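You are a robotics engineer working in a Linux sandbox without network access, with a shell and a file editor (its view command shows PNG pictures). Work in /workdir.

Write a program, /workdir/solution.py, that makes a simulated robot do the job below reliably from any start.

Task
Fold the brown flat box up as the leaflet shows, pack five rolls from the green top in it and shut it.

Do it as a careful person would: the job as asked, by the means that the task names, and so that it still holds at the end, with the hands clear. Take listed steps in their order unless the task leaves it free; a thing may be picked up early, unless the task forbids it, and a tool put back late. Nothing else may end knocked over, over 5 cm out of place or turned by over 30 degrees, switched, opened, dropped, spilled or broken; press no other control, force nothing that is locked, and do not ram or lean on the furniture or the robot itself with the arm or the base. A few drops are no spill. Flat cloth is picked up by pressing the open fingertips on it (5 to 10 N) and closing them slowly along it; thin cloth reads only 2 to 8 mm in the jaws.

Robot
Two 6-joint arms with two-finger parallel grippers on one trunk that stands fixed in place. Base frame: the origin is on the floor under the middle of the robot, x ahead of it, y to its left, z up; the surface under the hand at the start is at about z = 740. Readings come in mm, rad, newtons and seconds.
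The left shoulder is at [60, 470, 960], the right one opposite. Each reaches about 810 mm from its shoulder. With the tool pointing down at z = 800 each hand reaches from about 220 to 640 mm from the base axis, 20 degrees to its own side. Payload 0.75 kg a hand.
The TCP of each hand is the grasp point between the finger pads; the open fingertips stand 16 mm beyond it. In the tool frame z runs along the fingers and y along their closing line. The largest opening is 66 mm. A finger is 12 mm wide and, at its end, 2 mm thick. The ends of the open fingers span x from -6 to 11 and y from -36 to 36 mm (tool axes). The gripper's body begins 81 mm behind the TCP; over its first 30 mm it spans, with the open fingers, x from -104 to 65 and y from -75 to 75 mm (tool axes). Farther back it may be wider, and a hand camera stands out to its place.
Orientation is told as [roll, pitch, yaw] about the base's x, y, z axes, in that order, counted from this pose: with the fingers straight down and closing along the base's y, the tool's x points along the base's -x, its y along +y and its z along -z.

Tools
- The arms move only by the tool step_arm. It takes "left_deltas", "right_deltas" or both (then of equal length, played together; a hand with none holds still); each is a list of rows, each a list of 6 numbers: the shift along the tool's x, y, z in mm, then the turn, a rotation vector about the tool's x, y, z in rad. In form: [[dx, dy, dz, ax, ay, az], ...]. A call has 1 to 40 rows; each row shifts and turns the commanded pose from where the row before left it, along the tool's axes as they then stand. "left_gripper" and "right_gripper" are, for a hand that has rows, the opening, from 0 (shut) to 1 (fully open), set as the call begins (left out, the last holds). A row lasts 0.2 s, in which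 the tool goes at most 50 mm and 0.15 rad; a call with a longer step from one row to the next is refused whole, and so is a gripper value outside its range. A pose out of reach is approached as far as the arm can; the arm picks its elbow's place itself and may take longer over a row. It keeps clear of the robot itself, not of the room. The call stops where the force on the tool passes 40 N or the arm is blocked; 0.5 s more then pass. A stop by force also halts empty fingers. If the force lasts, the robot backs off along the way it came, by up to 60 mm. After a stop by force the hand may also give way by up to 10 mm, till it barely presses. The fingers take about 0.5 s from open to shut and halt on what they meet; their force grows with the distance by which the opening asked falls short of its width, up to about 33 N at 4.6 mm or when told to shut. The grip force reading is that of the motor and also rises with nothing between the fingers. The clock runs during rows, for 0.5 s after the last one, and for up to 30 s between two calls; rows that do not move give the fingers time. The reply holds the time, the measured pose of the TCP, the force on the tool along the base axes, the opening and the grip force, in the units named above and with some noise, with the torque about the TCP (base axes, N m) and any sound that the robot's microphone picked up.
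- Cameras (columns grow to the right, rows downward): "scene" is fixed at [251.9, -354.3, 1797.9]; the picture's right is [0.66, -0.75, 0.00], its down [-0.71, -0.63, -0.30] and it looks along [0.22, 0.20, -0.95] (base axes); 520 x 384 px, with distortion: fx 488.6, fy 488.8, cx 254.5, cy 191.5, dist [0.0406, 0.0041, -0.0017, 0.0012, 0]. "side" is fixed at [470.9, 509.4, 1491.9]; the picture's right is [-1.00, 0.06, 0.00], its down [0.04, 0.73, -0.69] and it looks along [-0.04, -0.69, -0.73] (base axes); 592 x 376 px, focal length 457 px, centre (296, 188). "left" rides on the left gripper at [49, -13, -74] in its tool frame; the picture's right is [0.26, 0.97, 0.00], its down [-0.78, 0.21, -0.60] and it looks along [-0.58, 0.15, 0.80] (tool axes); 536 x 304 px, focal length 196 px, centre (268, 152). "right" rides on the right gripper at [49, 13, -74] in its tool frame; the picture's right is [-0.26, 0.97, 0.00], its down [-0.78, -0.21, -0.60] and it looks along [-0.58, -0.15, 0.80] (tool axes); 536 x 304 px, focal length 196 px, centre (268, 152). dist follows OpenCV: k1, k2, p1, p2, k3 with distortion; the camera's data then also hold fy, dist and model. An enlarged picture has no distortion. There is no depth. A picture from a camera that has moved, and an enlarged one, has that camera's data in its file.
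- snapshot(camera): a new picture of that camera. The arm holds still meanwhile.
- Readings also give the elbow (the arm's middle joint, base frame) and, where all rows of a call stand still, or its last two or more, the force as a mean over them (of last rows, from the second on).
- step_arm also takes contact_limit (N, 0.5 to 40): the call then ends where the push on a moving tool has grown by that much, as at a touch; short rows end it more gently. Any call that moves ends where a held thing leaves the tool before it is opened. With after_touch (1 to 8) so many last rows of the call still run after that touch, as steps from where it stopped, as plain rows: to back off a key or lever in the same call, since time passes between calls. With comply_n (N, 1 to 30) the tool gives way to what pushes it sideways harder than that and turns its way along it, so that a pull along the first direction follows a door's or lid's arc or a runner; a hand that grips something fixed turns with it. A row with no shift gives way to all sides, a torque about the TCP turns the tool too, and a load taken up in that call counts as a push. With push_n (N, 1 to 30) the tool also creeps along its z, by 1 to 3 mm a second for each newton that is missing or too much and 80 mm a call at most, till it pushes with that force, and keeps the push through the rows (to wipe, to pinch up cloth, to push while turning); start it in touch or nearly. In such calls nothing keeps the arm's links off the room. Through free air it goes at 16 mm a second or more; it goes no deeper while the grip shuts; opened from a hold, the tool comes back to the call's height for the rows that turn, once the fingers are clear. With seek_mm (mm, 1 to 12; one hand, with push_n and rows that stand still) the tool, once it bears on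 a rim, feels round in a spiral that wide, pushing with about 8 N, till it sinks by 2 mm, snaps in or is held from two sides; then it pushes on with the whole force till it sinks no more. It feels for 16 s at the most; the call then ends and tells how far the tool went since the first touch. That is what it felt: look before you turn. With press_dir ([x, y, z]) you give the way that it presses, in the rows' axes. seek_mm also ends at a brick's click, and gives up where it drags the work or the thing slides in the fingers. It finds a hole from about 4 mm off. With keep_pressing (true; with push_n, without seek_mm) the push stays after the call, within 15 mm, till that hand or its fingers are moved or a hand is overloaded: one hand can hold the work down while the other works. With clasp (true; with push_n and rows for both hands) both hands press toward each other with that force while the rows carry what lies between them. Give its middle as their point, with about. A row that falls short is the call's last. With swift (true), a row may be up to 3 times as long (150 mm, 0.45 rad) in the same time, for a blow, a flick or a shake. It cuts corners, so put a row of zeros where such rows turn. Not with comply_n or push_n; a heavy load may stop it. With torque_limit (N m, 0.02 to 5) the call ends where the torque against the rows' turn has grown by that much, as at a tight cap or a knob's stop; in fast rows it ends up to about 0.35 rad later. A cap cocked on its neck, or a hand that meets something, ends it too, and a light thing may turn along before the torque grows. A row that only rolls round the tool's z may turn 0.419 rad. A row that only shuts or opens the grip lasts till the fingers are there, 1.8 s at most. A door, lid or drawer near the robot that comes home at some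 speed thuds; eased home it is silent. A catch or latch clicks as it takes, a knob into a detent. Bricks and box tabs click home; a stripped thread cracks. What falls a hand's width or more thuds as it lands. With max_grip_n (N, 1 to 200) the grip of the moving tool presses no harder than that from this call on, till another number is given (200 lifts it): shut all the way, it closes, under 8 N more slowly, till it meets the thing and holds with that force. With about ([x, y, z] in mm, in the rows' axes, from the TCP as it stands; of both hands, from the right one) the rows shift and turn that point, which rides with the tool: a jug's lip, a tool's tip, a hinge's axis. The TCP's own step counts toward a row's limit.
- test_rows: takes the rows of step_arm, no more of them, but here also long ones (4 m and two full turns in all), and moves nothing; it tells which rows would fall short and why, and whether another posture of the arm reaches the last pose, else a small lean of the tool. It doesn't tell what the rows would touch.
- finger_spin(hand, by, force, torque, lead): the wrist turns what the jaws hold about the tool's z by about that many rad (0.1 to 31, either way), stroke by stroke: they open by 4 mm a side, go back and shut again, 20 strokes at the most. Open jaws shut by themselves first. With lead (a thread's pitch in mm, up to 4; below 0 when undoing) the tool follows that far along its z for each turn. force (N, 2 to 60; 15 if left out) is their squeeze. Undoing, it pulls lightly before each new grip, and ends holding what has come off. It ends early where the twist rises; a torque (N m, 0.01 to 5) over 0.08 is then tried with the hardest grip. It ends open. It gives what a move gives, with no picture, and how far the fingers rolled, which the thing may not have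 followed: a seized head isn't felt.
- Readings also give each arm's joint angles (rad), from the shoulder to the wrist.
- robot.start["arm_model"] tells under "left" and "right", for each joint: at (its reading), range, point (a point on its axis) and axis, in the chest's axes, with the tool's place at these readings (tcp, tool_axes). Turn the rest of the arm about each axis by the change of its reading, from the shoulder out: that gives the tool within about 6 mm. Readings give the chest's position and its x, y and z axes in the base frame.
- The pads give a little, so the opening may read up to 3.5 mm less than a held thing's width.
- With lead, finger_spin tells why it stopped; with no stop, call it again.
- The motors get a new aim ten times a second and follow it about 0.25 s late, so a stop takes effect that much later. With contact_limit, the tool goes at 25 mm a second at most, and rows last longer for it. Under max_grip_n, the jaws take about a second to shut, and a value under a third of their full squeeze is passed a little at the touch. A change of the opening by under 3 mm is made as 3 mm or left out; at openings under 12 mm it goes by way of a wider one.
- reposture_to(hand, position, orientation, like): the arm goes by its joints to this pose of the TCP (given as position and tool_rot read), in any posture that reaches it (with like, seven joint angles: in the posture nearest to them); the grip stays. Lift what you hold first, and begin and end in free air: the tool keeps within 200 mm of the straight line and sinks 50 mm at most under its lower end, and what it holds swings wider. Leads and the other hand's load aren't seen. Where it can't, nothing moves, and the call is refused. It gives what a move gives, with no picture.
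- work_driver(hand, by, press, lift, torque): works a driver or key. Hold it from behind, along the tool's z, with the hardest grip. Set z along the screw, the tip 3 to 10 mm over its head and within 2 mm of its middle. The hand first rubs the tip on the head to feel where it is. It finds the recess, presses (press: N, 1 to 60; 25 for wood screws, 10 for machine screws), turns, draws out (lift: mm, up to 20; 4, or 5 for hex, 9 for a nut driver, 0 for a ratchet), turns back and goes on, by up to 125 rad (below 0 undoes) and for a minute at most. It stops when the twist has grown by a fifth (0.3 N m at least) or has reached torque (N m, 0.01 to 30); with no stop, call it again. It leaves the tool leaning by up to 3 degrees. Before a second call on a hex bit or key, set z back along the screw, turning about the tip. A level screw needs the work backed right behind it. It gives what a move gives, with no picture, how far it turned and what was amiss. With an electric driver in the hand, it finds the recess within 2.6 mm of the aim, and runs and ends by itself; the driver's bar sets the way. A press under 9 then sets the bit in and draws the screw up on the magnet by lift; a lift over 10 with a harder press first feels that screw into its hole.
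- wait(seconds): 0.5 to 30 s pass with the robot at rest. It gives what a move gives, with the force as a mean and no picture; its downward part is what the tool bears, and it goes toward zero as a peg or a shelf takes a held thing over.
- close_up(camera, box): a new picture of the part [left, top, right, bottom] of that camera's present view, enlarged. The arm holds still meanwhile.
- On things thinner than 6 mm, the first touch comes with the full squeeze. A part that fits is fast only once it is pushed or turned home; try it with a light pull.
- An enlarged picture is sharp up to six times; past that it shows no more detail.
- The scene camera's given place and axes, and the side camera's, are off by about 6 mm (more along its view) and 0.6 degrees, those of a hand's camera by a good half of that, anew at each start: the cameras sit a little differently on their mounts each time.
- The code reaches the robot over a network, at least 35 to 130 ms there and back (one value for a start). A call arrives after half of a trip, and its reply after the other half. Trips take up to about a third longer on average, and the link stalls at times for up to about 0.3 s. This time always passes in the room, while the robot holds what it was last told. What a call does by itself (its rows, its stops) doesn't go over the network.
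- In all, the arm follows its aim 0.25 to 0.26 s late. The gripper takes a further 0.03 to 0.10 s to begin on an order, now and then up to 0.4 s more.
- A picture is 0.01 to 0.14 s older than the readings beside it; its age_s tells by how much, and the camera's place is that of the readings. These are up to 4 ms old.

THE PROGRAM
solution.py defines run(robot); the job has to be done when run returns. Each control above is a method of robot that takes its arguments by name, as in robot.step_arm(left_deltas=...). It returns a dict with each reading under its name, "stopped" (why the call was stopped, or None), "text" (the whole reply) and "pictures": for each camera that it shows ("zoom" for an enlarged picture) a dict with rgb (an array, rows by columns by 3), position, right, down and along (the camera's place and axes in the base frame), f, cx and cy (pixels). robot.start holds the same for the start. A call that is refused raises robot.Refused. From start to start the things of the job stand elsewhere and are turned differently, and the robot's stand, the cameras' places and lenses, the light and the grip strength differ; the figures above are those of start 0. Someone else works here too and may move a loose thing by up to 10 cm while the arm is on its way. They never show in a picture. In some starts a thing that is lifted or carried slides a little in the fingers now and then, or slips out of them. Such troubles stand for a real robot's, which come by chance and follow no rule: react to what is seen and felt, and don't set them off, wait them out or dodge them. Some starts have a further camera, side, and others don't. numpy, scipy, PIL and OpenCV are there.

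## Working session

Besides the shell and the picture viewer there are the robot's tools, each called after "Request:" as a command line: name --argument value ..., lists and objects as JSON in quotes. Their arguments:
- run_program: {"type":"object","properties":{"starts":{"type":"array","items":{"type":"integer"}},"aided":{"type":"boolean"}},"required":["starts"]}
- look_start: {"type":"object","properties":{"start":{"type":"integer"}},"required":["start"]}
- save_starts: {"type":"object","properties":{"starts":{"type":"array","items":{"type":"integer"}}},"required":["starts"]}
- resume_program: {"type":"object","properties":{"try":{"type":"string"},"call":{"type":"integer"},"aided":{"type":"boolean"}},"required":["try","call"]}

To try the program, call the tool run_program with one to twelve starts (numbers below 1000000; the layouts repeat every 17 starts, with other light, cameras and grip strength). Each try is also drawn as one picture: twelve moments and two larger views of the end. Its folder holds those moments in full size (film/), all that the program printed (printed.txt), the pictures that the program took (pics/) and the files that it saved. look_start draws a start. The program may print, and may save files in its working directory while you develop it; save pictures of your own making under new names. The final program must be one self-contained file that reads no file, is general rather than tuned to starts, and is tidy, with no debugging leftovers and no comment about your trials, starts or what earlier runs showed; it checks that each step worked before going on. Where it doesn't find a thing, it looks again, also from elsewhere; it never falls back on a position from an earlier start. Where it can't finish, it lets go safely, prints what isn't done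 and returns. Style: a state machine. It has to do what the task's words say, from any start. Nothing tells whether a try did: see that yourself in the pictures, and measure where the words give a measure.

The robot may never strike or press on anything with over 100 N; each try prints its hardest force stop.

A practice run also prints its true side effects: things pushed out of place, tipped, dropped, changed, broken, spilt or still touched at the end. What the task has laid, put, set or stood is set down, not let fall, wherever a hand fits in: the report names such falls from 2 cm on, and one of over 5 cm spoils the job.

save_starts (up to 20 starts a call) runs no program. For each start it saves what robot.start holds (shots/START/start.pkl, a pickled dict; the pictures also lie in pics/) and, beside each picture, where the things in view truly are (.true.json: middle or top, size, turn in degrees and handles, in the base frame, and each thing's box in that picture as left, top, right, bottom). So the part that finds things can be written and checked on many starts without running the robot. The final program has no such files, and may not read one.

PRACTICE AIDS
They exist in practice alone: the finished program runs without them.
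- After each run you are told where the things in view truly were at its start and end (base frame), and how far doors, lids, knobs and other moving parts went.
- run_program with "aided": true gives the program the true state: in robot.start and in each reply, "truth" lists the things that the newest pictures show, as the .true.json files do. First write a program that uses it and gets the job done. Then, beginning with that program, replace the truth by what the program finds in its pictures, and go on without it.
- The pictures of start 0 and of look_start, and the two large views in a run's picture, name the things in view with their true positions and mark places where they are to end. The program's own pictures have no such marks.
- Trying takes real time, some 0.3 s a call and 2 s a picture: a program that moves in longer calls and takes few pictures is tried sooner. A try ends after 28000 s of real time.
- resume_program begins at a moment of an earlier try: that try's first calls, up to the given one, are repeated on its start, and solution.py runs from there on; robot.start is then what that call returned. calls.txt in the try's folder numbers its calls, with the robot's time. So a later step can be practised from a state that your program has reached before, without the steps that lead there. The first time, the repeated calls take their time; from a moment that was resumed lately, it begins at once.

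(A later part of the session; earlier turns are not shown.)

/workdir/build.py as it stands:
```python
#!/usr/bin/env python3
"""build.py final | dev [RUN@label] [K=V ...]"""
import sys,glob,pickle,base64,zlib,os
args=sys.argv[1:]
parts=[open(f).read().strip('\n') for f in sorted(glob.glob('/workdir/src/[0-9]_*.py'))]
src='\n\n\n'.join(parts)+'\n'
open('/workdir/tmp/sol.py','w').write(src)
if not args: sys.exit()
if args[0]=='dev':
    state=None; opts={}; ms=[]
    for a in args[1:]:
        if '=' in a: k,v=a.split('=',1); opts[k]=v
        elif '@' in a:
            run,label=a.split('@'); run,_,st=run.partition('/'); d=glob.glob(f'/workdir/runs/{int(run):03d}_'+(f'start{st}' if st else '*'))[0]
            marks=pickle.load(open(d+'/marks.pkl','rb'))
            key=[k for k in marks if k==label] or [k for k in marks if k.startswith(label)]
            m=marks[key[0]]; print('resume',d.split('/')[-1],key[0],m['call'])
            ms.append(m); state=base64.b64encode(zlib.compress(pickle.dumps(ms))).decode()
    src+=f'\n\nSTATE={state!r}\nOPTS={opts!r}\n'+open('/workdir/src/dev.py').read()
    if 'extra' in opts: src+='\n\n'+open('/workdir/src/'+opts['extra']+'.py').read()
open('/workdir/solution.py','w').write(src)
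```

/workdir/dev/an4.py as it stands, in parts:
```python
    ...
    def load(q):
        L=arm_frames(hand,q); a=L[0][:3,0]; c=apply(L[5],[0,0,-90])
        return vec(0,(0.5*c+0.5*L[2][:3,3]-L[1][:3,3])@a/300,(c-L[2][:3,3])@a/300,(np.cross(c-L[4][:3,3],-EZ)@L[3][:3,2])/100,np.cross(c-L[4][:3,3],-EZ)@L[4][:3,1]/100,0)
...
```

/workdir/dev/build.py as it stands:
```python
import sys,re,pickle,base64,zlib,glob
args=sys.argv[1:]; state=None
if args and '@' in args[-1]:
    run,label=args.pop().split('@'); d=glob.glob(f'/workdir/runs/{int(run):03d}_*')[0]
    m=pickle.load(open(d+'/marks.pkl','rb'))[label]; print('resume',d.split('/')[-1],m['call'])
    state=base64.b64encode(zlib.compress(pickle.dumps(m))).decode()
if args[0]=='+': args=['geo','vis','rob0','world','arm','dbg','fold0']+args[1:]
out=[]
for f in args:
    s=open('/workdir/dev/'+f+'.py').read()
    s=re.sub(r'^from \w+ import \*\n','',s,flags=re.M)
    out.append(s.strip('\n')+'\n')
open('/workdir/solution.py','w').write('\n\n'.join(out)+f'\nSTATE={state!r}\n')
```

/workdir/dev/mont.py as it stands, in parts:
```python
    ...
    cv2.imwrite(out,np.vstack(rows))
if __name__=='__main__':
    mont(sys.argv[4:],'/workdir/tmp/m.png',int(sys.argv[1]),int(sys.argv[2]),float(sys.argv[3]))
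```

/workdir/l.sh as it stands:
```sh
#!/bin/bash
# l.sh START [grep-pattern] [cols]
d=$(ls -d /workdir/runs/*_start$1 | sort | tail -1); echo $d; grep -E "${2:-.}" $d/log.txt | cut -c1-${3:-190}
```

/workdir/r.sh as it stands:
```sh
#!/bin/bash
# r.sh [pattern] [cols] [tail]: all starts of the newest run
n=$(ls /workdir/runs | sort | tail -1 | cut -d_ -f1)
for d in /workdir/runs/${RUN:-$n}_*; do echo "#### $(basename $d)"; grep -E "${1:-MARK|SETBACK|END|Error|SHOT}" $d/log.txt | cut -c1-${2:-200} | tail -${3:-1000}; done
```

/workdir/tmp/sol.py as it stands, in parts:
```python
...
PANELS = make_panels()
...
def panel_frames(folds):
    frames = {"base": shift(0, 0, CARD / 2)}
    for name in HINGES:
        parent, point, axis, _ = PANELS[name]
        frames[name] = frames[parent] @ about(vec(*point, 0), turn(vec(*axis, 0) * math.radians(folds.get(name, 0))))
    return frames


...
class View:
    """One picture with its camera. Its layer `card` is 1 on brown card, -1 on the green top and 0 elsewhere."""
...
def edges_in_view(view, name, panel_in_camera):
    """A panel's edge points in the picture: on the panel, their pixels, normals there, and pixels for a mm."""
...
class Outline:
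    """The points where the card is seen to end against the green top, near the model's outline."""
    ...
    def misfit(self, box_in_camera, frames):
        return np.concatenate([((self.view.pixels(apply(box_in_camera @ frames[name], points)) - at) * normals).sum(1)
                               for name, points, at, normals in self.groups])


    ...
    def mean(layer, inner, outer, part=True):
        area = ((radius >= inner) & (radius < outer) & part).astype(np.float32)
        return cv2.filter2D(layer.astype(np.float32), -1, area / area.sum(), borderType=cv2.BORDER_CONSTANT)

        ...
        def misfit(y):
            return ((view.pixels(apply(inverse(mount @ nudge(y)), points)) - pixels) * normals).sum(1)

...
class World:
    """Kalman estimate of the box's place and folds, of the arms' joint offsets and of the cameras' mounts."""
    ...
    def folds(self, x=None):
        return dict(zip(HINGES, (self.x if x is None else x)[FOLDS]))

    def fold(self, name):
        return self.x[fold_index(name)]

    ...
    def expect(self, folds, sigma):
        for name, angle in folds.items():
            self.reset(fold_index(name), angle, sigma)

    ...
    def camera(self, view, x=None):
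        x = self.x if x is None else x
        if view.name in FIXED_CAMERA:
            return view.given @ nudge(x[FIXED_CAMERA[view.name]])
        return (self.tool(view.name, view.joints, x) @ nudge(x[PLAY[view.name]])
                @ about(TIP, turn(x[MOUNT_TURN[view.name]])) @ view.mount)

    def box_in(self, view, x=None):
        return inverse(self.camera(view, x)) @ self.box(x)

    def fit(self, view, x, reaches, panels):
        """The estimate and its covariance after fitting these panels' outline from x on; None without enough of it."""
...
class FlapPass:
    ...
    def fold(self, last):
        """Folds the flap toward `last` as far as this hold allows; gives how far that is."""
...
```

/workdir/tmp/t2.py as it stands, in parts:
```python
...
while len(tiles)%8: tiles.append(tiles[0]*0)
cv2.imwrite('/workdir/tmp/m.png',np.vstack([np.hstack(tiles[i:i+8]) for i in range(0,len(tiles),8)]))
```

Request:
run_program --starts '[1,7]' --aided true

```text
start 1: the program ran to its end; ended at 515 s after 327 calls; force stops 3, the hardest at 40 N; side effects: none; picture: runs/065_start1/film.png
truly, at the start (base frame, mm): brown flat box middle [531.0, -317.0, 741.0], turned 179.0 degrees; roll middle [351.0, 13.0, 750.0], turned -102.0 degrees; brown flat box inside top [531.0, -319.0, 743.0], turned 179.0 degrees; roll middle [556.0, 134.0, 750.0], turned 54.0 degrees; roll middle [578.0, -17.0, 750.0], turned 122.0 degrees; roll middle [490.0, -44.0, 750.0], turned -22.0 degrees; roll middle [433.0, 121.0, 750.0], turned -58.0 degrees; brown flat box right side middle [398.0, -314.0, 741.0], turned to 0.0 degrees (shut 90.0, open 0.0); brown flat box right front ear middle [401.0, -207.0, 741.0], turned to -0.0 degrees (shut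 90.0, open 0.0); brown flat box front wall middle [534.0, -209.0, 741.0], turned to -0.0 degrees (shut 90.0, open 0.0); brown flat box right back ear middle [396.0, -422.0, 741.0], turned to 0.0 degrees (shut 90.0, open 0.0); brown flat box back wall middle [529.0, -425.0, 741.0], turned to -0.0 degrees (shut 90.0, open 0.0); brown flat box wall top middle [534.0, -179.0, 741.0], turned to -0.0 degrees (shut 90.0, open 0.0); brown flat box inner wall middle [535.0, -150.0, 741.0], turned to -0.0 degrees (shut 90.0, open 0.0); brown flat box left side middle [665.0, -320.0, 741.0], turned to 0.0 degrees (shut 90.0, open 0.0); brown flat box left front ear middle [667.0, -212.0, 741.0], turned to -0.0 degrees (shut 90.0, open 0.0)
truly, at the end (base frame, mm): brown flat box middle [468.0, -25.0, 742.0], turned -177.0 degrees; roll middle [330.0, 208.0, 750.0], turned 44.0 degrees; brown flat box inside top [468.0, -27.0, 743.0], turned -177.0 degrees; roll middle [396.0, 209.0, 750.0], turned -52.0 degrees; roll middle [460.0, 209.0, 750.0], turned -78.0 degrees; roll middle [524.0, 208.0, 750.0], turned 163.0 degrees; roll middle [351.0, 273.0, 750.0], turned -37.0 degrees; brown flat box left back ear middle [586.0, -127.0, 767.0], turned to 0.6 degrees (shut 90.0, open 0.0); brown flat box right side middle [354.0, -31.0, 767.0], turned to 74.7 degrees (shut 90.0, open 0.0); brown flat box left lid wing middle [601.0, -233.0, 742.0], turned to 0.4 degrees (shut 90.0, open 0.0); brown flat box right back ear middle [369.0, -136.0, 770.0], turned to 18.5 degrees (shut 90.0, open 0.0); brown flat box back wall middle [473.0, -133.0, 742.0], turned to 0.0 degrees (shut 90.0, open 0.0); brown flat box left side middle [581.0, -19.0, 767.0], turned to 74.4 degrees (shut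 90.0, open 0.0); brown flat box front wall middle [462.0, 83.0, 742.0], turned to -0.0 degrees (shut 90.0, open 0.0); brown flat box right front ear middle [349.0, 76.0, 767.0], turned to -0.2 degrees (shut 90.0, open 0.0); brown flat box lid middle [478.0, -236.0, 742.0], turned to -0.0 degrees (shut 90.0, open 0.0)
truly, parts that move: brown flat box right side turns from 90 (shut) to 0 (open) degrees: 0 at the start, 0 to 138.4 on the way, 74.7 at the end; brown flat box right front ear turns from 90 (shut) to 0 (open) degrees: -0 at the start, -8 to 0.2 on the way, -0.2 at the end; brown flat box front wall turns from 90 (shut) to 0 (open) degrees: -0 at the start, -0 to 0.6 on the way, -0 at the end; brown flat box right back ear turns from 90 (shut) to 0 (open) degrees: 0 at the start, -8 to 33.1 on the way, 18.5 at the end; brown flat box back wall turns from 90 (shut) to 0 (open) degrees: -0 at the start, -0.1 to 0.8 on the way, 0 at the end; brown flat box wall top turns from 90 (shut) to 0 (open) degrees: -0 at the start, -0.1 to 0.5 on the way, 0.5 at the end; brown flat box inner wall turns from 90 (shut) to 0 (open) degrees: -0 at the start, -0.1 to -0 on the way, -0 at the end; brown flat box left side turns from 90 (shut) to 0 (open) degrees: 0 at the start, 0 to 139.5 on the way, 74.4 at the end

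start 7: the program ran to its end; ended at 140 s after 83 calls; force stops 0; side effects: none; picture: runs/065_start7/film.png
truly, at the start (base frame, mm): brown flat box middle [447.0, -117.0, 741.0], turned 138.0 degrees; roll middle [539.0, 266.0, 750.0], turned 88.0 degrees; brown flat box inside top [446.0, -119.0, 743.0], turned 138.0 degrees; roll middle [321.0, 251.0, 750.0], turned -20.0 degrees; roll middle [431.0, 160.0, 750.0], turned -4.0 degrees; roll middle [559.0, 164.0, 750.0], turned 111.0 degrees; roll middle [328.0, 173.0, 750.0], turned -90.0 degrees; brown flat box right back ear middle [276.0, -108.0, 741.0], turned to 0.0 degrees (shut 90.0, open 0.0); brown flat box right side middle [349.0, -28.0, 741.0], turned to 0.0 degrees (shut 90.0, open 0.0); brown flat box back wall middle [375.0, -198.0, 741.0], turned to -0.0 degrees (shut 90.0, open 0.0); brown flat box right lid wing middle [212.0, -194.0, 741.0], turned to 0.0 degrees (shut 90.0, open 0.0); brown flat box right front ear middle [421.0, 52.0, 741.0], turned to -0.0 degrees (shut 90.0, open 0.0); brown flat box lid middle [305.0, -274.0, 741.0], turned to -0.0 degrees (shut 90.0, open 0.0); brown flat box front wall middle [520.0, -37.0, 741.0], turned to -0.0 degrees (shut 90.0, open 0.0); brown flat box wall top middle [540.0, -15.0, 741.0], turned to -0.0 degrees (shut 90.0, open 0.0); brown flat box left back ear middle [474.0, -286.0, 741.0], turned to 0.0 degrees (shut 90.0, open 0.0)
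truly, at the end (base frame, mm): brown flat box middle [456.0, -149.0, 741.0], turned 141.0 degrees; roll middle [374.0, 209.0, 750.0], turned -81.0 degrees; brown flat box inside top [455.0, -151.0, 743.0], turned 141.0 degrees; roll middle [464.0, 210.0, 750.0], turned 155.0 degrees; roll middle [412.0, 253.0, 750.0], turned -47.0 degrees; roll middle [321.0, 251.0, 750.0], turned -20.0 degrees; roll middle [539.0, 266.0, 750.0], turned 88.0 degrees; brown flat box back wall middle [388.0, -233.0, 742.0], turned to 0.0 degrees (shut 90.0, open 0.0); brown flat box right side middle [353.0, -65.0, 742.0], turned to 0.1 degrees (shut 90.0, open 0.0); brown flat box front wall middle [524.0, -65.0, 742.0], turned to 0.0 degrees (shut 90.0, open 0.0); brown flat box right back ear middle [285.0, -149.0, 742.0], turned to 0.1 degrees (shut 90.0, open 0.0); brown flat box left side middle [559.0, -233.0, 742.0], turned to 0.0 degrees (shut 90.0, open 0.0); brown flat box left back ear middle [491.0, -317.0, 742.0], turned to 0.1 degrees (shut 90.0, open 0.0); brown flat box wall top middle [543.0, -42.0, 742.0], turned to 0.0 degrees (shut 90.0, open 0.0); brown flat box lid middle [323.0, -313.0, 742.0], turned to -0.0 degrees (shut 90.0, open 0.0); brown flat box right front ear middle [421.0, 18.0, 742.0], turned to -0.0 degrees (shut 90.0, open 0.0)
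truly, parts that move: brown flat box right back ear turns from 90 (shut) to 0 (open) degrees: 0 at the start, 0 to 0.1 on the way, 0.1 at the end; brown flat box right side turns from 90 (shut) to 0 (open) degrees: 0 at the start, 0 to 0.1 on the way, 0.1 at the end; brown flat box back wall turns from 90 (shut) to 0 (open) degrees: -0 at the start, -0 to -0 on the way, 0 at the end; brown flat box right lid wing turns from 90 (shut) to 0 (open) degrees: 0 at the start, 0 to 0 on the way, 0 at the end; brown flat box right front ear turns from 90 (shut) to 0 (open) degrees: -0 at the start, -0 to -0 on the way, -0 at the end; brown flat box lid turns from 90 (shut) to 0 (open) degrees: -0 at the start, -0 to -0 on the way, -0 at the end; brown flat box front wall turns from 90 (shut) to 0 (open) degrees: -0 at the start, -0 to -0 on the way, 0 at the end; brown flat box wall top turns from 90 (shut) to 0 (open) degrees: -0 at the start, -0 to -0 on the way, 0 at the end
```

```bash
cd /workdir; ./r.sh
```

```text
#### 065_start1
=== MARK survey.0 real 0
=== MARK clear.16 real 13
=== MARK near_side.96 real 58
=== MARK far_side.193 real 133
=== MARK back_ears.274 real 197
!!! SETBACK back_ears stopped in row 15 (right hand): the force on the tool passed its limit at 40 N (the readings are from after the stop); the commanded pose is now the measured one send:789 <- push
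=== MARK back_ears.300 real 219
!!! SETBACK back_ears the right hand fell short of a pose send:782 <- settle:814 <- move:807 <- sweep_ear:1287 <- back_ears:1513
SHOT end FS=74 NBE=18 NS=75 box 468 -25 3 [[330.0, 208.0, 750.0, 0.0], [396.0, 209.0, 750.0, 0.0], [460.0, 209.0, 750.0, 0.0], [524.0, 208.0, 750.0, 0.0], [351.0, 273.0, 750.0, 0.0]]
END real 238 offsets [ 0.1  0.   0.1  0.9  0.2 -0.8] [ 0.5 -0.   0.5 -3.   1.4 -1.5]
#### 065_start7
=== MARK survey.0 real 0
=== MARK clear.16 real 13
!!! SETBACK clear the roll is not in the jaws pick_roll:1428 <- shift_roll:1449 <- put_rolls_aside:1473 <- clear:1493
=== MARK clear.54 real 35
=== MARK near_side.68 real 44
!!! SETBACK near_side the blank does not come to its place drag:1213 <- near_side:1499
SHOT end  box 456 -149 -39 [[374.0, 209.0, 750.0, 0.0], [464.0, 210.0, 750.0, 0.0], [412.0, 253.0, 750.0, 0.0], [321.0, 251.0, 750.0, 0.0], [539.0, 266.0, 750.0, 0.0]]
END real 63 offsets [ 0.1  0.4 -0.6  0.4  1.   3.7] [ 1.7  1.1 -1.4 -5.5  2.   2.5]
```

```bash
cd /workdir; ./l.sh 7 "pick_roll|drag" 130 | sed -n '18,50p'; ./l.sh 1 "drag|bring|SEE|stopped" 150 | sed -n '8,60p'
```

```text
50 75s pick_roll:1426 L2 tip -200,190,5 miss -1,-2,-2 w0 g16 F-4,-1,4 |  box 447 -117 -42 
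!!! SETBACK clear the roll is not in the jaws pick_roll:1428 <- shift_roll:1449 <- put_rolls_aside:1473 <- clear:1493
56 87s pick_roll:1415 L14 tip -219,146,53 miss 0,3,1 w66 g0 F0,1,4 |  box 447 -117 -42 
58 88s pick_roll:1424 L1 tip -218,147,29 miss 2,1,0 w66 g0 F3,-0,4 |  box 447 -117 -42 
59 88s pick_roll:1424 L1 tip -222,148,27 miss -2,2,-2 w66 g0 F-4,0,3 |  box 447 -117 -42 
60 90s pick_roll:1425 L2 tip -219,147,8 miss 1,1,1 w66 g0 F2,-0,5 |  box 447 -117 -42 
61 90s pick_roll:1425 L1 tip -220,147,7 miss 0,1,0 w66 g0 F3,0,4 |  box 447 -117 -42 
62 92s pick_roll:1426 L2 tip -220,147,7 miss 0,1,-0 w53 g21 F2,1,7 |  box 447 -117 -42 
69 108s drag:1202 R14 tip 0,-39,74 miss 0,1,4 w66 g0 F-2,-6,3 |  box 447 -117 -42 
70 SEE right drag:1202 ok clash 0.07 0.2s box 442 -124 -41.7 err [-5.5 -7.1  0.3] 
71 109s drag:1207 R4 tip -0,-39,13 miss -0,1,3 w66 g0 F-0,3,4 |  box 447 -117 -42 
72 115s drag:1209 R25 tip 19,-47,72 miss -2,3,2 w66 g0 F1,-0,-6 |  box 451 -135 -41 
73 SEE right drag:1212 FAIL clash 0.89 0.1s box 424 -135 0.0 err [-27.   0.  41.] 
74 117s drag:1207 R7 tip -2,-40,12 miss -2,0,2 w66 g0 F1,2,5 |  box 451 -135 -41 
75 123s drag:1209 R25 tip 3,-41,71 miss -2,1,1 w66 g0 F0,-0,-8 |  box 454 -142 -41 
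76 SEE right drag:1212 FAIL clash 0.88 0.1s box 424 -135 0.0 err [-30.   7.  41.] 
77 125s drag:1207 R7 tip -4,-38,11 miss -4,2,1 w66 g0 F0,3,4 |  box 454 -142 -41 
78 131s drag:1209 R25 tip -4,-38,73 miss -2,2,3 w66 g0 F1,0,-7 |  box 456 -146 -40 
79 SEE right drag:1212 FAIL clash 0.85 0.1s box 424 -135 0.0 err [-32.  11.  40.] 
80 133s drag:1207 R7 tip -6,-38,11 miss -6,2,1 w66 g0 F0,3,4 |  box 456 -146 -40 
81 139s drag:1209 R25 tip -9,-37,73 miss -2,2,3 w66 g0 F1,-0,-6 |  box 456 -149 -39 
82 SEE right drag:1212 FAIL clash 0.86 0.1s box 424 -135 0.0 err [-32.  14.  39.] 
!!! SETBACK near_side the blank does not come to its place drag:1213 <- near_side:1499
16 SEE left calibrate:1152 ok clash 0.03 0.2s box 527 -321 -1.3 err [-3.9 -3.9 -0.3] 
97 149s drag:1202 R14 tip -2,-39,69 miss -2,1,-1 w66 g0 F-11,-5,2 |  box 531 -317 -1 
98 SEE right drag:1202 ok clash 0.05 0.2s box 528 -323 -1.1 err [-3.  -5.9 -0.1] 
99 151s drag:1207 R4 tip 2,-35,12 miss 2,5,2 w66 g0 F3,1,4 |  box 531 -317 -1 
100 157s drag:1209 R25 tip -105,145,72 miss 2,-1,2 w66 g0 F-1,-1,-6 |  box 460 -190 3 
101 SEE right drag:1212 FAIL clash 0.95 0.0s box 424 -135 0.0 err [-36.  55.  -3.] 
102 159s drag:1207 R5 tip 0,-37,13 miss 0,3,3 w66 g0 F2,2,4 |  box 460 -190 3 
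103 162s drag:1209 R15 tip -32,19,71 miss 1,-0,1 w66 g0 F-1,-0,-7 |  box 433 -146 3 
104 SEE right drag:1212 ok clash 0.15 0.2s box 433 -150 3.0 err [-0.2 -4.1  0. ] 
105 164s drag:1207 R4 tip 1,-38,10 miss 1,2,0 w66 g0 F1,2,3 |  box 433 -146 3 
106 168s drag:1209 R15 tip -9,-25,71 miss 1,-0,1 w66 g0 F-0,-2,-7 |  box 431 -142 3 
107 SEE right drag:1212 ok clash 0.12 0.2s box 430 -146 3.0 err [-0.8 -4.4 -0. ] 
109 SEE right fold_flap:1264 ok clash 0.07 0.2s box 427 -144 2.9 err [-3.7 -2.2 -0.1] NS=5/0
111 SEE right fold_flap:1269 ok clash 0.10 0.2s box 427 -143 2.8 err [-4.  -0.9 -0.2] NS=3/0
122 196s fold:984 R1 tip -108,-3,21 miss 1,-3,-0 w49 g0 F6,3,3 | NS=24 box 447 -139 4 [stopped: stopped in row 1 (right hand): the held thing left the
126 SEE right fold_flap:1264 ok clash 0.11 0.1s box 447 -136 4.0 err [-4.3 -0.3  0. ] NS=24/24
128 SEE right fold_flap:1269 ok clash 0.10 0.1s box 447 -136 4.0 err [-4.2  0.2  0. ] 
138 221s fold:978 R6 tip -113,0,17 miss -6,0,-2 w48 g0 F7,5,-1 | NS=28 box 462 -134 5 [stopped: stopped in row 4 (right hand): the force on the tool p
142 SEE right fold_flap:1264 ok clash 0.04 0.1s box 462 -134 4.2 err [-3.2  1.1  0.2] NS=28/28
144 SEE right fold_flap:1269 ok clash 0.09 0.1s box 462 -134 4.3 err [-3.4  1.1  0.3] 
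155 247s fold:984 R1 tip -105,-2,18 miss 3,-2,0 w43 g3 F8,6,1 | NS=68 box 484 -133 4 [stopped: stopped in row 1 (right hand): the held thing left the 
159 SEE right fold_flap:1264 ok clash 0.03 0.2s box 482 -133 4.0 err [-3.7 -0.6 -0. ] NS=37/36
161 SEE right fold_flap:1269 ok clash 0.05 0.2s box 482 -132 4.0 err [-3.8 -0.3 -0. ] 
178 SEE right fold_flap:1264 ok clash 0.03 0.1s box 497 -130 4.3 err [-4.6 -1.6 -0.7] NS=66/66
180 SEE right fold_flap:1269 ok clash 0.03 0.2s box 497 -130 4.3 err [-5.  -1.7 -0.7] 
193 SEE right fold_flap:1264 ok clash 0.02 0.2s box 508 -129 3.9 err [-5.1 -2.7 -0.1] NS=77/76
194 302s bring:1229 R8 tip -110,1,81 miss 0,1,-0 w40 g0 F2,1,4 | NS=76 box 513 -126 4 [stops so far: 1, the hardest at 40 N]
195 SEE right bring:1230 ok clash 0.04 0.1s box 507 -128 3.4 err [-5.9 -2.1 -0.6] 
196 303s bring:1231 R3 tip -110,1,37 miss 0,1,1 w40 g0 F2,1,3 | NS=76 box 513 -126 4 [stops so far: 1, the hardest at 40 N]
197 304s bring:1232 R1 tip -109,0,36 miss 1,0,0 w2 g21 F3,2,6 | NS=80 box 515 -127 4 [stops so far: 1, the hardest at 40 N]
198 306s bring:1235 R7 tip -200,31,37 miss 2,1,1 w2 g21 F4,5,1 | NS=83 box 420 -110 0 [stops so far: 1, the hardest at 40 N]
199 307s bring:1237 R1 tip -108,1,37 miss 2,1,1 w40 g0 F1,1,-1 | NS=76 box 420 -110 0 [stops so far: 1, the hardest at 40 N]
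200 308s bring:1238 R3 tip -108,-0,106 miss 2,-0,1 w40 g0 F1,-1,-7 | NS=76 box 420 -110 0 [stops so far: 1, the hardest at 40 N]
201 SEE right bring:1239 ok clash 0.05 0.1s box 415 -111 -0.3 err [-5.4 -1.2 -0.3] 
203 SEE right fold_flap:1264 ok clash 0.07 0.2s box 416 -113 0.1 err [-4.  -3.4  0.1] FS=-1/0
205 SEE right fold_flap:1269 ok clash 0.04 0.1s box 416 -113 0.1 err [-4.2 -3.   0.1] 
219 SEE right fold_flap:1264 ok clash 0.02 0.2s box 404 -119 0.9 err [-4.1 -3.3 -0.1] FS=8/9
221 SEE right fold_flap:1269 ok clash 0.04 0.1s box 404 -119 1.0 err [-4.4 -2.8 -0. ] 
232 362s fold:984 R1 tip 111,-45,24 miss -1,0,3 w49 g0 F1,1,-0 | FBE=1 FS=27 NS=75 box 395 -115 -2 [stopped: stopped in row 1 (right hand): the held t
236 SEE right fold_flap:1264 ok clash 0.04 0.1s box 393 -119 -1.7 err [-3.3 -3.8  0.3] FS=41/27
238 SEE right fold_flap:1269 ok clash 0.04 0.1s box 391 -118 -2.0 err [-5.  -2.8  0. ] 
256 SEE right fold_flap:1264 FAIL clash 0.28 0.1s box 391 -118 -2.0 err [21.  -4.8  1. ] FS=84/42
258 SEE right fold_flap:1269 ok clash 0.02 0.1s box 366 -115 -3.1 err [-3.9 -2.  -0.1] 
274 SEE right fold_flap:1264 ok clash 0.03 0.2s box 361 -120 -0.6 err [-3.5 -2.5 -0.6] FS=77/75
275 425s bring:1229 R8 tip -109,2,81 miss 1,2,1 w40 g0 F1,2,5 | FS=75 NS=74 box 364 -117 0 [stops so far: 1, the hardest at 40 N]
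276 SEE right bring:1230 ok clash 0.18 0.1s box 358 -117 -1.0 err [-5.7 -0.4 -1. ] 
277 426s bring:1231 R4 tip -109,-0,36 miss 1,-0,0 w40 g0 F1,2,5 | FS=75 NS=74 box 364 -117 0 [stops so far: 1, the hardest at 40 N]
278 427s bring:1231 R1 tip -109,-1,35 miss 2,-1,-1 w40 g0 F-1,-6,2 | FS=75 NS=74 box 364 -117 0 [stops so far: 1, the hardest at 40 N]
279 428s bring:1232 R1 tip -109,-2,35 miss 1,-2,-1 w2 g21 F-4,-10,3 | FS=75 NS=83 box 364 -118 -1 [stops so far: 1, the hardest at 40 N]
280 430s bring:1235 R7 tip -54,5,36 miss 1,-1,-0 w2 g20 F-4,-5,5 | FS=75 NS=84 box 418 -110 0 [stops so far: 1, the hardest at 40 N]
281 431s bring:1237 R1 tip -110,-1,34 miss 1,-1,-2 w40 g0 F-6,-9,2 | FS=75 NS=76 box 419 -110 0 [stops so far: 1, the hardest at 40 N]
282 432s bring:1238 R3 tip -107,-2,108 miss 3,-2,2 w40 g0 F0,-1,-6 | FS=75 NS=76 box 419 -110 0 [stops so far: 1, the hardest at 40 N]
283 SEE right bring:1239 ok clash 0.03 0.1s box 414 -111 -1.0 err [-5.4 -1.1 -1. ] 
```

```bash
cd /workdir; ./l.sh 1 . 150 | awk '$1>=274 && $1<=330' 
```

```text
274 SEE right fold_flap:1264 ok clash 0.03 0.2s box 361 -120 -0.6 err [-3.5 -2.5 -0.6] FS=77/75
275 425s bring:1229 R8 tip -109,2,81 miss 1,2,1 w40 g0 F1,2,5 | FS=75 NS=74 box 364 -117 0 [stops so far: 1, the hardest at 40 N]
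276 SEE right bring:1230 ok clash 0.18 0.1s box 358 -117 -1.0 err [-5.7 -0.4 -1. ] 
277 426s bring:1231 R4 tip -109,-0,36 miss 1,-0,0 w40 g0 F1,2,5 | FS=75 NS=74 box 364 -117 0 [stops so far: 1, the hardest at 40 N]
278 427s bring:1231 R1 tip -109,-1,35 miss 2,-1,-1 w40 g0 F-1,-6,2 | FS=75 NS=74 box 364 -117 0 [stops so far: 1, the hardest at 40 N]
279 428s bring:1232 R1 tip -109,-2,35 miss 1,-2,-1 w2 g21 F-4,-10,3 | FS=75 NS=83 box 364 -118 -1 [stops so far: 1, the hardest at 40 N]
280 430s bring:1235 R7 tip -54,5,36 miss 1,-1,-0 w2 g20 F-4,-5,5 | FS=75 NS=84 box 418 -110 0 [stops so far: 1, the hardest at 40 N]
281 431s bring:1237 R1 tip -110,-1,34 miss 1,-1,-2 w40 g0 F-6,-9,2 | FS=75 NS=76 box 419 -110 0 [stops so far: 1, the hardest at 40 N]
282 432s bring:1238 R3 tip -107,-2,108 miss 3,-2,2 w40 g0 F0,-1,-6 | FS=75 NS=76 box 419 -110 0 [stops so far: 1, the hardest at 40 N]
283 SEE right bring:1239 ok clash 0.03 0.1s box 414 -111 -1.0 err [-5.4 -1.1 -1. ] 
284 435s back_ears:1510 R8 tip -0,-218,109 miss -0,2,-1 w66 g0 F11,3,-3 | FS=75 NS=76 box 419 -110 0 [stops so far: 1, the hardest at 40 N]
285 439s pin:1183 L20 tip -1,47,81 miss -1,2,-6 w50 g0 F-11,16,2 | FS=75 NS=76 box 419 -110 0 [stops so far: 1, the hardest at 40 N]
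286 SEE left pin:1184 ok clash 0.17 0.1s box 412 -112 -0.6 err [-7.2 -2.4 -0.6] 
287 441s pin:1185 L4 tip 5,42,18 miss 5,-3,5 w50 g0 F-7,11,4 | FS=75 NS=76 box 419 -110 0 [stops so far: 1, the hardest at 40 N]
288 442s pin:1185 L1 tip 3,41,15 miss 3,-4,3 w50 g0 F14,-16,-8 | FS=75 NS=76 box 419 -110 0 [stops so far: 1, the hardest at 40 N]
289 444s pin:1187 L6 tip -1,44,4 miss -1,-1,1 w50 g0 F8,-10,21 | FS=75 NS=76 box 417 -107 0 [stops so far: 1, the hardest at 40 N]
290 448s sweep_ear:1285 R19 tip -142,-121,73 miss 1,-1,1 w0 g16 F3,-0,4 | FS=75 NS=76 box 417 -107 0 [stops so far: 1, the hardest at 40 N]
291 SEE right sweep_ear:1286 ok clash 0.10 0.2s box 411 -110 -0.7 err [-5.5 -3.2 -0.7] 
292 450s sweep_ear:1287 R4 tip -142,-120,23 miss -0,0,1 w0 g16 F-3,-5,6 | FS=75 NS=76 box 417 -106 0 [stops so far: 1, the hardest at 40 N]
293 453s sweep_ear:1288 R24 tip -67,-110,19 miss 15,-71,-3 w0 g0 F6,2,-2 | NBE=33 NS=92 box 434 -88 3 [stopped: stopped in row 15 (right hand): the fo
294 455s let_go:1666 L2 tip 6,54,6 miss 8,11,1 w62 g0 F-6,7,-0 | NBE=30 NS=88 box 439 -86 3 [stops so far: 2, the hardest at 40 N]
295 457s let_go:1667 L7 tip 11,79,131 miss 18,-8,59 w62 g0 F10,-15,-5 | NBE=30 NS=88 box 439 -86 3 [stops so far: 2, the hardest at 40 N]
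296 458s let_go:1666 R2 tip -68,-110,19 miss -0,0,-0 w30 g0 F4,3,-2 | NBE=28 NS=84 box 446 -74 2 [stops so far: 2, the hardest at 40 N]
297 460s let_go:1667 R5 tip -65,-138,90 miss 1,2,2 w30 g0 F6,5,-6 | NBE=18 NS=76 box 448 -74 2 [stops so far: 2, the hardest at 40 N]
298 465s park:1104 L23 tip -130,540,244 miss -9,2,0 w66 g0 F10,-1,2 | FS=75 NBE=18 NS=76 box 448 -74 2 [stops so far: 2, the hardest at 40 N]
299 469s park:1104 R16 tip -112,-488,239 miss -3,3,-5 w66 g0 F-7,5,-5 |  box 448 -74 2 [stops so far: 2, the hardest at 40 N]
300 SEE scene locate:1129 ok clash 0.01 0.3s box 443 -78 2.1 err [-5.3 -4.3  0.1] 
301 474s bring:1229 R20 tip -109,-4,78 miss 1,-4,-3 w40 g0 F-2,-5,3 | FS=75 NBE=18 NS=76 box 448 -74 2 [stops so far: 2, the hardest at 40 N]
302 SEE right bring:1230 ok clash 0.06 0.1s box 443 -75 1.7 err [-5.5 -1.1 -0.3] NBE=-0/18
303 476s bring:1231 R4 tip -109,-2,35 miss 2,-2,-1 w40 g0 F3,3,5 | FS=75 NBE=18 NS=76 box 448 -74 2 [stops so far: 2, the hardest at 40 N]
304 476s bring:1231 R1 tip -109,-2,36 miss 2,-2,-0 w40 g0 F-6,-11,2 | FS=75 NBE=18 NS=76 box 448 -74 2 [stops so far: 2, the hardest at 40 N]
305 478s bring:1232 R1 tip -109,-0,36 miss 2,-0,-0 w2 g21 F-5,-8,2 | FS=75 NBE=18 NS=82 box 450 -74 2 [stops so far: 2, the hardest at 40 N]
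306 480s bring:1235 R7 tip -138,-32,36 miss 2,-1,-0 w2 g21 F6,8,6 | FS=75 NBE=18 NS=83 box 421 -108 1 [stops so far: 2, the hardest at 40 N]
307 481s bring:1237 R1 tip -109,-2,35 miss 1,-2,-1 w40 g0 F3,4,-1 | FS=75 NBE=18 NS=76 box 421 -108 1 [stops so far: 2, the hardest at 40 N]
308 482s bring:1238 R3 tip -109,0,107 miss 1,0,1 w40 g0 F0,-1,-8 | FS=75 NBE=18 NS=76 box 421 -108 1 [stops so far: 2, the hardest at 40 N]
309 SEE right bring:1239 ok clash 0.04 0.1s box 415 -109 0.5 err [-5.9 -1.4 -0.5] 
310 484s back_ears:1510 R8 tip -2,-218,111 miss -2,2,1 w66 g0 F8,3,-1 | FS=75 NBE=18 NS=76 box 421 -108 1 [stops so far: 2, the hardest at 40 N]
311 489s pin:1183 L20 tip 19,41,149 miss 19,-4,62 w50 g0 F-11,15,0 | FS=75 NBE=18 box 421 -108 1 [stops so far: 2, the hardest at 40 N]
312 SEE left pin:1184 ok clash 0.21 0.2s box 414 -110 0.8 err [-6.9 -2.4 -0.2] 
313 491s pin:1185 L4 tip 21,29,75 miss 21,-16,62 w50 g0 F-9,12,4 | FS=75 NS=76 box 421 -108 1 [stops so far: 2, the hardest at 40 N]
314 492s pin:1185 L2 tip 8,34,33 miss 8,-11,21 w50 g0 F-0,0,3 | FS=75 NS=76 box 421 -108 1 [stops so far: 2, the hardest at 40 N]
315 494s pin:1187 L6 tip 2,47,13 miss 2,2,9 w50 g0 F3,-2,4 | FS=75 NS=76 box 421 -108 1 [stops so far: 2, the hardest at 40 N]
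316 498s sweep_ear:1285 R19 tip -125,-126,74 miss 1,-0,2 w0 g15 F2,-0,5 | FS=75 NBE=18 NS=76 box 421 -108 1 [stops so far: 2, the hardest at 40 N]
317 SEE right sweep_ear:1286 ok clash 0.04 0.2s box 415 -112 0.9 err [-5.7 -4.  -0.1] 
318 500s sweep_ear:1287 R4 tip -126,-125,22 miss 0,0,-0 w0 g14 F1,1,5 | NBE=18 NS=76 box 421 -108 1 [stops so far: 2, the hardest at 40 N]
319 505s sweep_ear:1288 R23 tip -80,-40,23 miss 2,-1,1 w0 g15 F10,6,-6 | FS=74 NBE=21 NS=76 box 469 -27 2 [stops so far: 2, the hardest at 40 N]
320 506s sweep_ear:1289 R1 tip -85,-38,23 miss 2,-1,1 w0 g15 F11,5,-6 | FS=74 NBE=18 NS=76 box 469 -27 2 [stops so far: 2, the hardest at 40 N]
321 508s sweep_ear:1291 R10 tip -65,-100,73 miss 1,-0,1 w0 g14 F-2,1,-7 | FS=74 NBE=18 NS=75 box 469 -27 2 [stops so far: 2, the hardest at 40 N]
322 511s sweep_ear:1285 R8 tip 131,-123,64 miss -6,-3,-8 w0 g14 F-13,-4,3 | NBE=18 NS=75 box 469 -27 2 [stops so far: 2, the hardest at 40 N]
323 SEE right sweep_ear:1286 FAIL clash 0.90 0.0s box 415 -112 0.9 err [-53.7 -85.   -1.1] NBE=86/18
324 513s sweep_ear:1287 R8 tip 136,-121,31 miss -0,-0,9 w0 g15 F-33,-12,8 | FS=74 NBE=18 NS=75 box 468 -25 3 [stops so far: 2, the hardest at 40 N]
325 514s sweep_ear:1287 R1 tip 139,-120,33 miss 2,0,11 w0 g0 F16,5,-1 | FS=74 NBE=18 NS=75 box 468 -25 3 [stopped: stopped in row 1 (right hand): the 
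```

```bash
cd /workdir; cat dev/ear.py | head -60; cat > lk.py <<'E'
"""offline access to recorded looks"""
import sys,glob,pickle,os
sys.path.insert(0,'/workdir/tmp')
from sol import *
np.set_printoptions(linewidth=200,suppress=True,precision=1)
def looks(pattern):
    for f in sorted(glob.glob(f'/workdir/runs/{pattern}/looks.pkl')):
        with open(f,'rb') as h:
            while True:
                try: d=pickle.load(h)
                except EOFError: break
                d['run']=f.split('/')[-2]; yield d
def view_of(d):
    p=dict(d['picture']); p['rgb']=np.ascontiguousarray(cv2.imdecode(p['rgb'],1)[:,:,::-1])
    v=View(d['name'],p); v.joints,v.mount,v.rgb=d['joints'],d['mount'],p['rgb']
    w=World(); w.x,w.cov=d['x'].copy(),d['cov'].copy(); v.pose=w.camera(v)
    return v,w
def draw(v,w,gain=1.3,scale=1.5,colour=(0,0,255)):
    im=cv2.resize(np.clip(v.rgb[:,:,::-1]*gain,0,255).astype(np.uint8),None,fx=scale,fy=scale,interpolation=cv2.INTER_CUBIC)
    if w is not None:
        fr=panel_frames(w.folds()); B=w.box_in(v)
        for n in PANELS:
            for p in edges_in_view(v,n,B@fr[n])[1]: cv2.circle(im,tuple(int(c) for c in (p+0.5)*scale),1,colour,-1)
    return im
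def sheet(ims,cols=2,name='/workdir/tmp/m.png'):
    h,w=ims[0].shape[:2]; ims=[cv2.resize(i,(w,h)) for i in ims]
    while len(ims)%cols: ims.append(np.zeros_like(ims[0]))
    cv2.imwrite(name,np.vstack([np.hstack(ims[i:i+cols]) for i in range(0,len(ims),cols)]))
if __name__=='__main__':
    ims=[]
    for a in sys.argv[1:]:
        run,ns=a.split(':')
        for d in looks(run.replace('/','_start')):
            if str(d['n']) in ns.split(','):
                v,w=view_of(d); w.x=d['after']; im=draw(v,None if os.environ.get('RAW') else w,float(os.environ.get('GAIN',1.3)),1.3); cv2.putText(im,f"{d['run']} {d['n']}",(5,15),0,0.5,(0,255,255)); ims.append(im)
    sheet(ims,2 if len(ims)>1 else 1)
E
./build.py; python3 lk.py 065/1:236,256,291,317
```

```text
from fold1 import *
def face_points(name,z,step=2.0):
    c=np.array(PANELS[name][3],np.float32)
    lo,hi=c.min(0),c.max(0)
    g=np.array([(u,v) for u in np.linspace(lo[0],hi[0],int((hi[0]-lo[0])/step)+1) for v in np.linspace(lo[1],hi[1],int((hi[1]-lo[1])/step)+1)])
    g=g[[cv2.pointPolygonTest(c,(float(u),float(v)),True)>-0.01 for u,v in g]]
    return np.column_stack([g,np.full(len(g),z)])
def gap_for(points,pose,s):
    """opening at which the outer finger meets the points; pose is that of shut jaws on the pin"""
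    p=apply(inverse(pose),points); t=TIP_Z-p[:,2]
    ok=(t>0)&(p[:,0]>-2.1-0.35*t)&(p[:,0]<7.2+0.22*t)
    return (s*p[ok,1]-0.087*t[ok]).max() if ok.any() else 0.0
def corner(name):
    s=1 if 'far' in name else -1; e=1 if 'front' in name else -1
    return vec(s*106.5,e*78.2,CARD/2),e*EY,-s*EX
def ear_stage(rig,name,psi,rho,P=12,roll=5,lean=0,wend=3):
    W=rig.world; A=rig.arms[h]; th0=W.angle(name); O,X,Y=corner(name)
    way=lambda g:cos(g)*X+sin(g)*Y
    pin=O+rho*way(psi)
    face=face_points(name,-CARD/2)
    def ear(t): return panel_frames({**W.angles(),name:t})[name]
    def pose(g,w,s,z=ZP,a=roll):
        c=way(g); H=frame(np.column_stack([c,np.cross(EZ,c),EZ]),pin)
        k=np.sign(np.cross(c,EZ)@way(psi))
        return jaws(H,(0,0,z),a,w,s,k*lean)
    def tip_on_ear(g):
        top=apply(ear(th0),vec(np.sign(O[0])*157.7,O[1],0))
        p=apply(inverse(ear(th0)),vec(*(pin+64*way(g))[:2],top[2]))
        return abs(p[1])-78.2 if p[1]*O[1]>0 else -99,-p[2]
    g0=max(g for g in range(-120,90) if tip_on_ear(g)[1]>11 and 5<tip_on_ear(g)[0]<45)
    B=W.box()
    s=min((1,-1),key=lambda s:max(abs(A.joints(B@pose(g,30,s))[5]) for g in (g0,psi-90)))
    print('EAR',name,round(th0),'g0',g0,np.round(tip_on_ear(g0)))
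    up=A.pose.copy(); up[2,3]=max(up[2,3],840)
    rig.move(h,[up,B@pose(g0,64,s,85,2),B@pose(g0,64,s,66,2)],64,max_grip_n=200); relook(rig); B=W.box()
    rig.move(h,B@pose(g0,64,s,60,2),settle=1)
    rig.send(h,A.commands([B@pose(g0,64,s,4,3)],15,0.1)+A.commands([B@pose(g0,64,s,ZP+0.5,3)],3,0.1)+A.commands([B@pose(g0,64,s,ZP,3)],0.3,0.1,P,-s*32))
    tell(rig,'down',B@pose(g0,0,s,0,0)@frame(np.column_stack([s*EY,s*EX,-EZ]),(TIP_X,0,TIP_Z)),s,name)
    def step(t,extra=0):
        g=min((t+psi)/2-90,g0+(t-th0)*1.0)
        w=max(gap_for(apply(ear(t),face),pose(g,0,s),s)+extra,wend)
        w=min(w,64)
        rig.move(h,B@pose(g,w,s),w,step=4,twist=0.11,press=P,at=-s*w/2,max_grip_n=20)
        tell(rig,f't{t:.0f} g{g:.0f} w{w:.0f}',B@pose(g,0,s,0,0)@frame(np.column_stack([s*EY,s*EX,-EZ]),(TIP_X,0,TIP_Z)),s,name)
        return g,w
    for t in np.linspace(th0,psi,5)[1:]: step(t)
    rest=0.59*(psi-15)
    step(psi-22)
    if psi>120: step(psi-45)
    g,w=step(rest,3)
    rig.move(h,[B@pose(g,w,s,3),B@pose(g,w,s,70)],step=20,free=False); sync(rig); say(rig,'up')

def ear_squeeze(rig,name,r=34,depth=36):
    W=rig.world; A=rig.arms[h]; th0=W.angle(name); O,X,Y=corner(name); side=name.split()[0]+' side'
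    a=W.angle(side); up=cos(a)*-Y+sin(a)*EZ; Yn=sin(a)*Y+cos(a)*EZ
    way=lambda g:cos(g)*X+sin(g)*Yn
    def pose(t,s,z=53-depth):
        half=(180-t)/2; mid=O+r*cos(half)*way(180-half)+z*up; c=way(90-half)
        R=np.column_stack([np.cross(s*c,-up),s*c,-up])
        return frame(R,mid-R@vec(TIP_X,0,TIP_Z))
```

View /workdir/tmp/m.png

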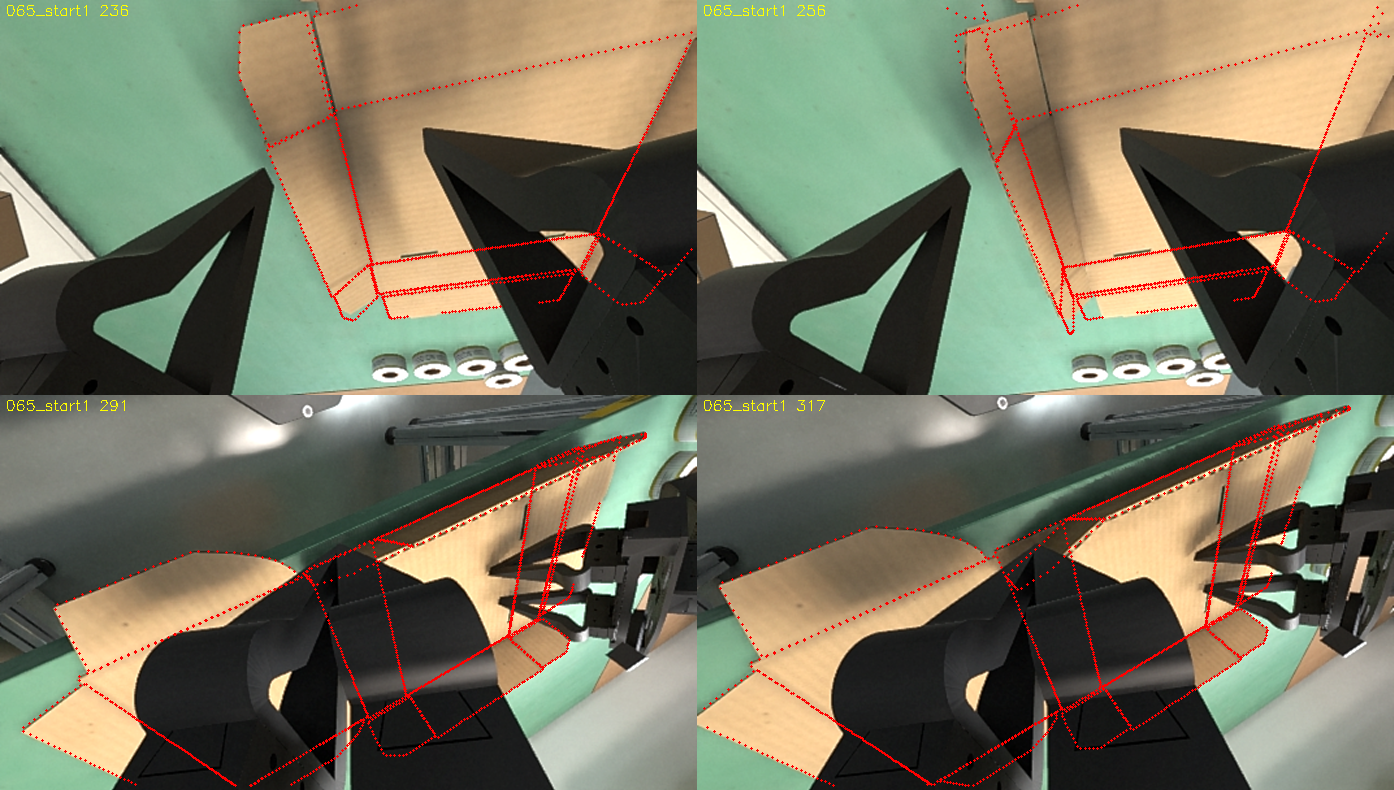

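```bash
cd /workdir; cat > tmp/t3.py <<'E'
import sys; sys.path.insert(0,'/workdir')
from lk import *
ims=[]
for d in looks('065_start1'):
    if d['n']==236:
        for f in (27,41):
            v,w=view_of(d); w.expect({'far side':f},0.5); r=w.fit(v,w.x,(12,6,3,2,1.5),PANELS); w.x=r[0]
            o=Outline(v,w.box_in(v),panel_frames(w.folds()),2,PANELS); m=o.misfit(w.box_in(v),panel_frames(w.folds()))
            print(f,w.x[:2],w.fold('far side'),o.count,(abs(m)<0.3).sum(),(abs(m)<0.6).sum(),np.sqrt((m**2).mean()))
            ims.append(draw(v,w,1.3,2.5)[:650,400:1000])
sheet(ims)
E
python3 tmp/t3.py; grep -n "def sweep\|def pin\|def ear" dev/*.py
```

```text
27 [ 390.8 -118.5] 27.050550949221748 125 123 123 0.17336046059061141
41 [ 392.6 -119. ] 40.716165703618984 115 100 105 0.41755861913788395
dev/e28.py:2:def sweep_ear(rig,name,end=168,r=45):
dev/ear.py:16:def ear_stage(rig,name,psi,rho,P=12,roll=5,lean=0,wend=3):
dev/ear.py:21:    def ear(t): return panel_frames({**W.angles(),name:t})[name]
dev/ear.py:53:def ear_squeeze(rig,name,r=34,depth=36):
dev/fold1.py:21:def pin_force(H):
dev/two.py:37:def pin(rig,hand,u,v,toward,tilt=30,P=24):
```

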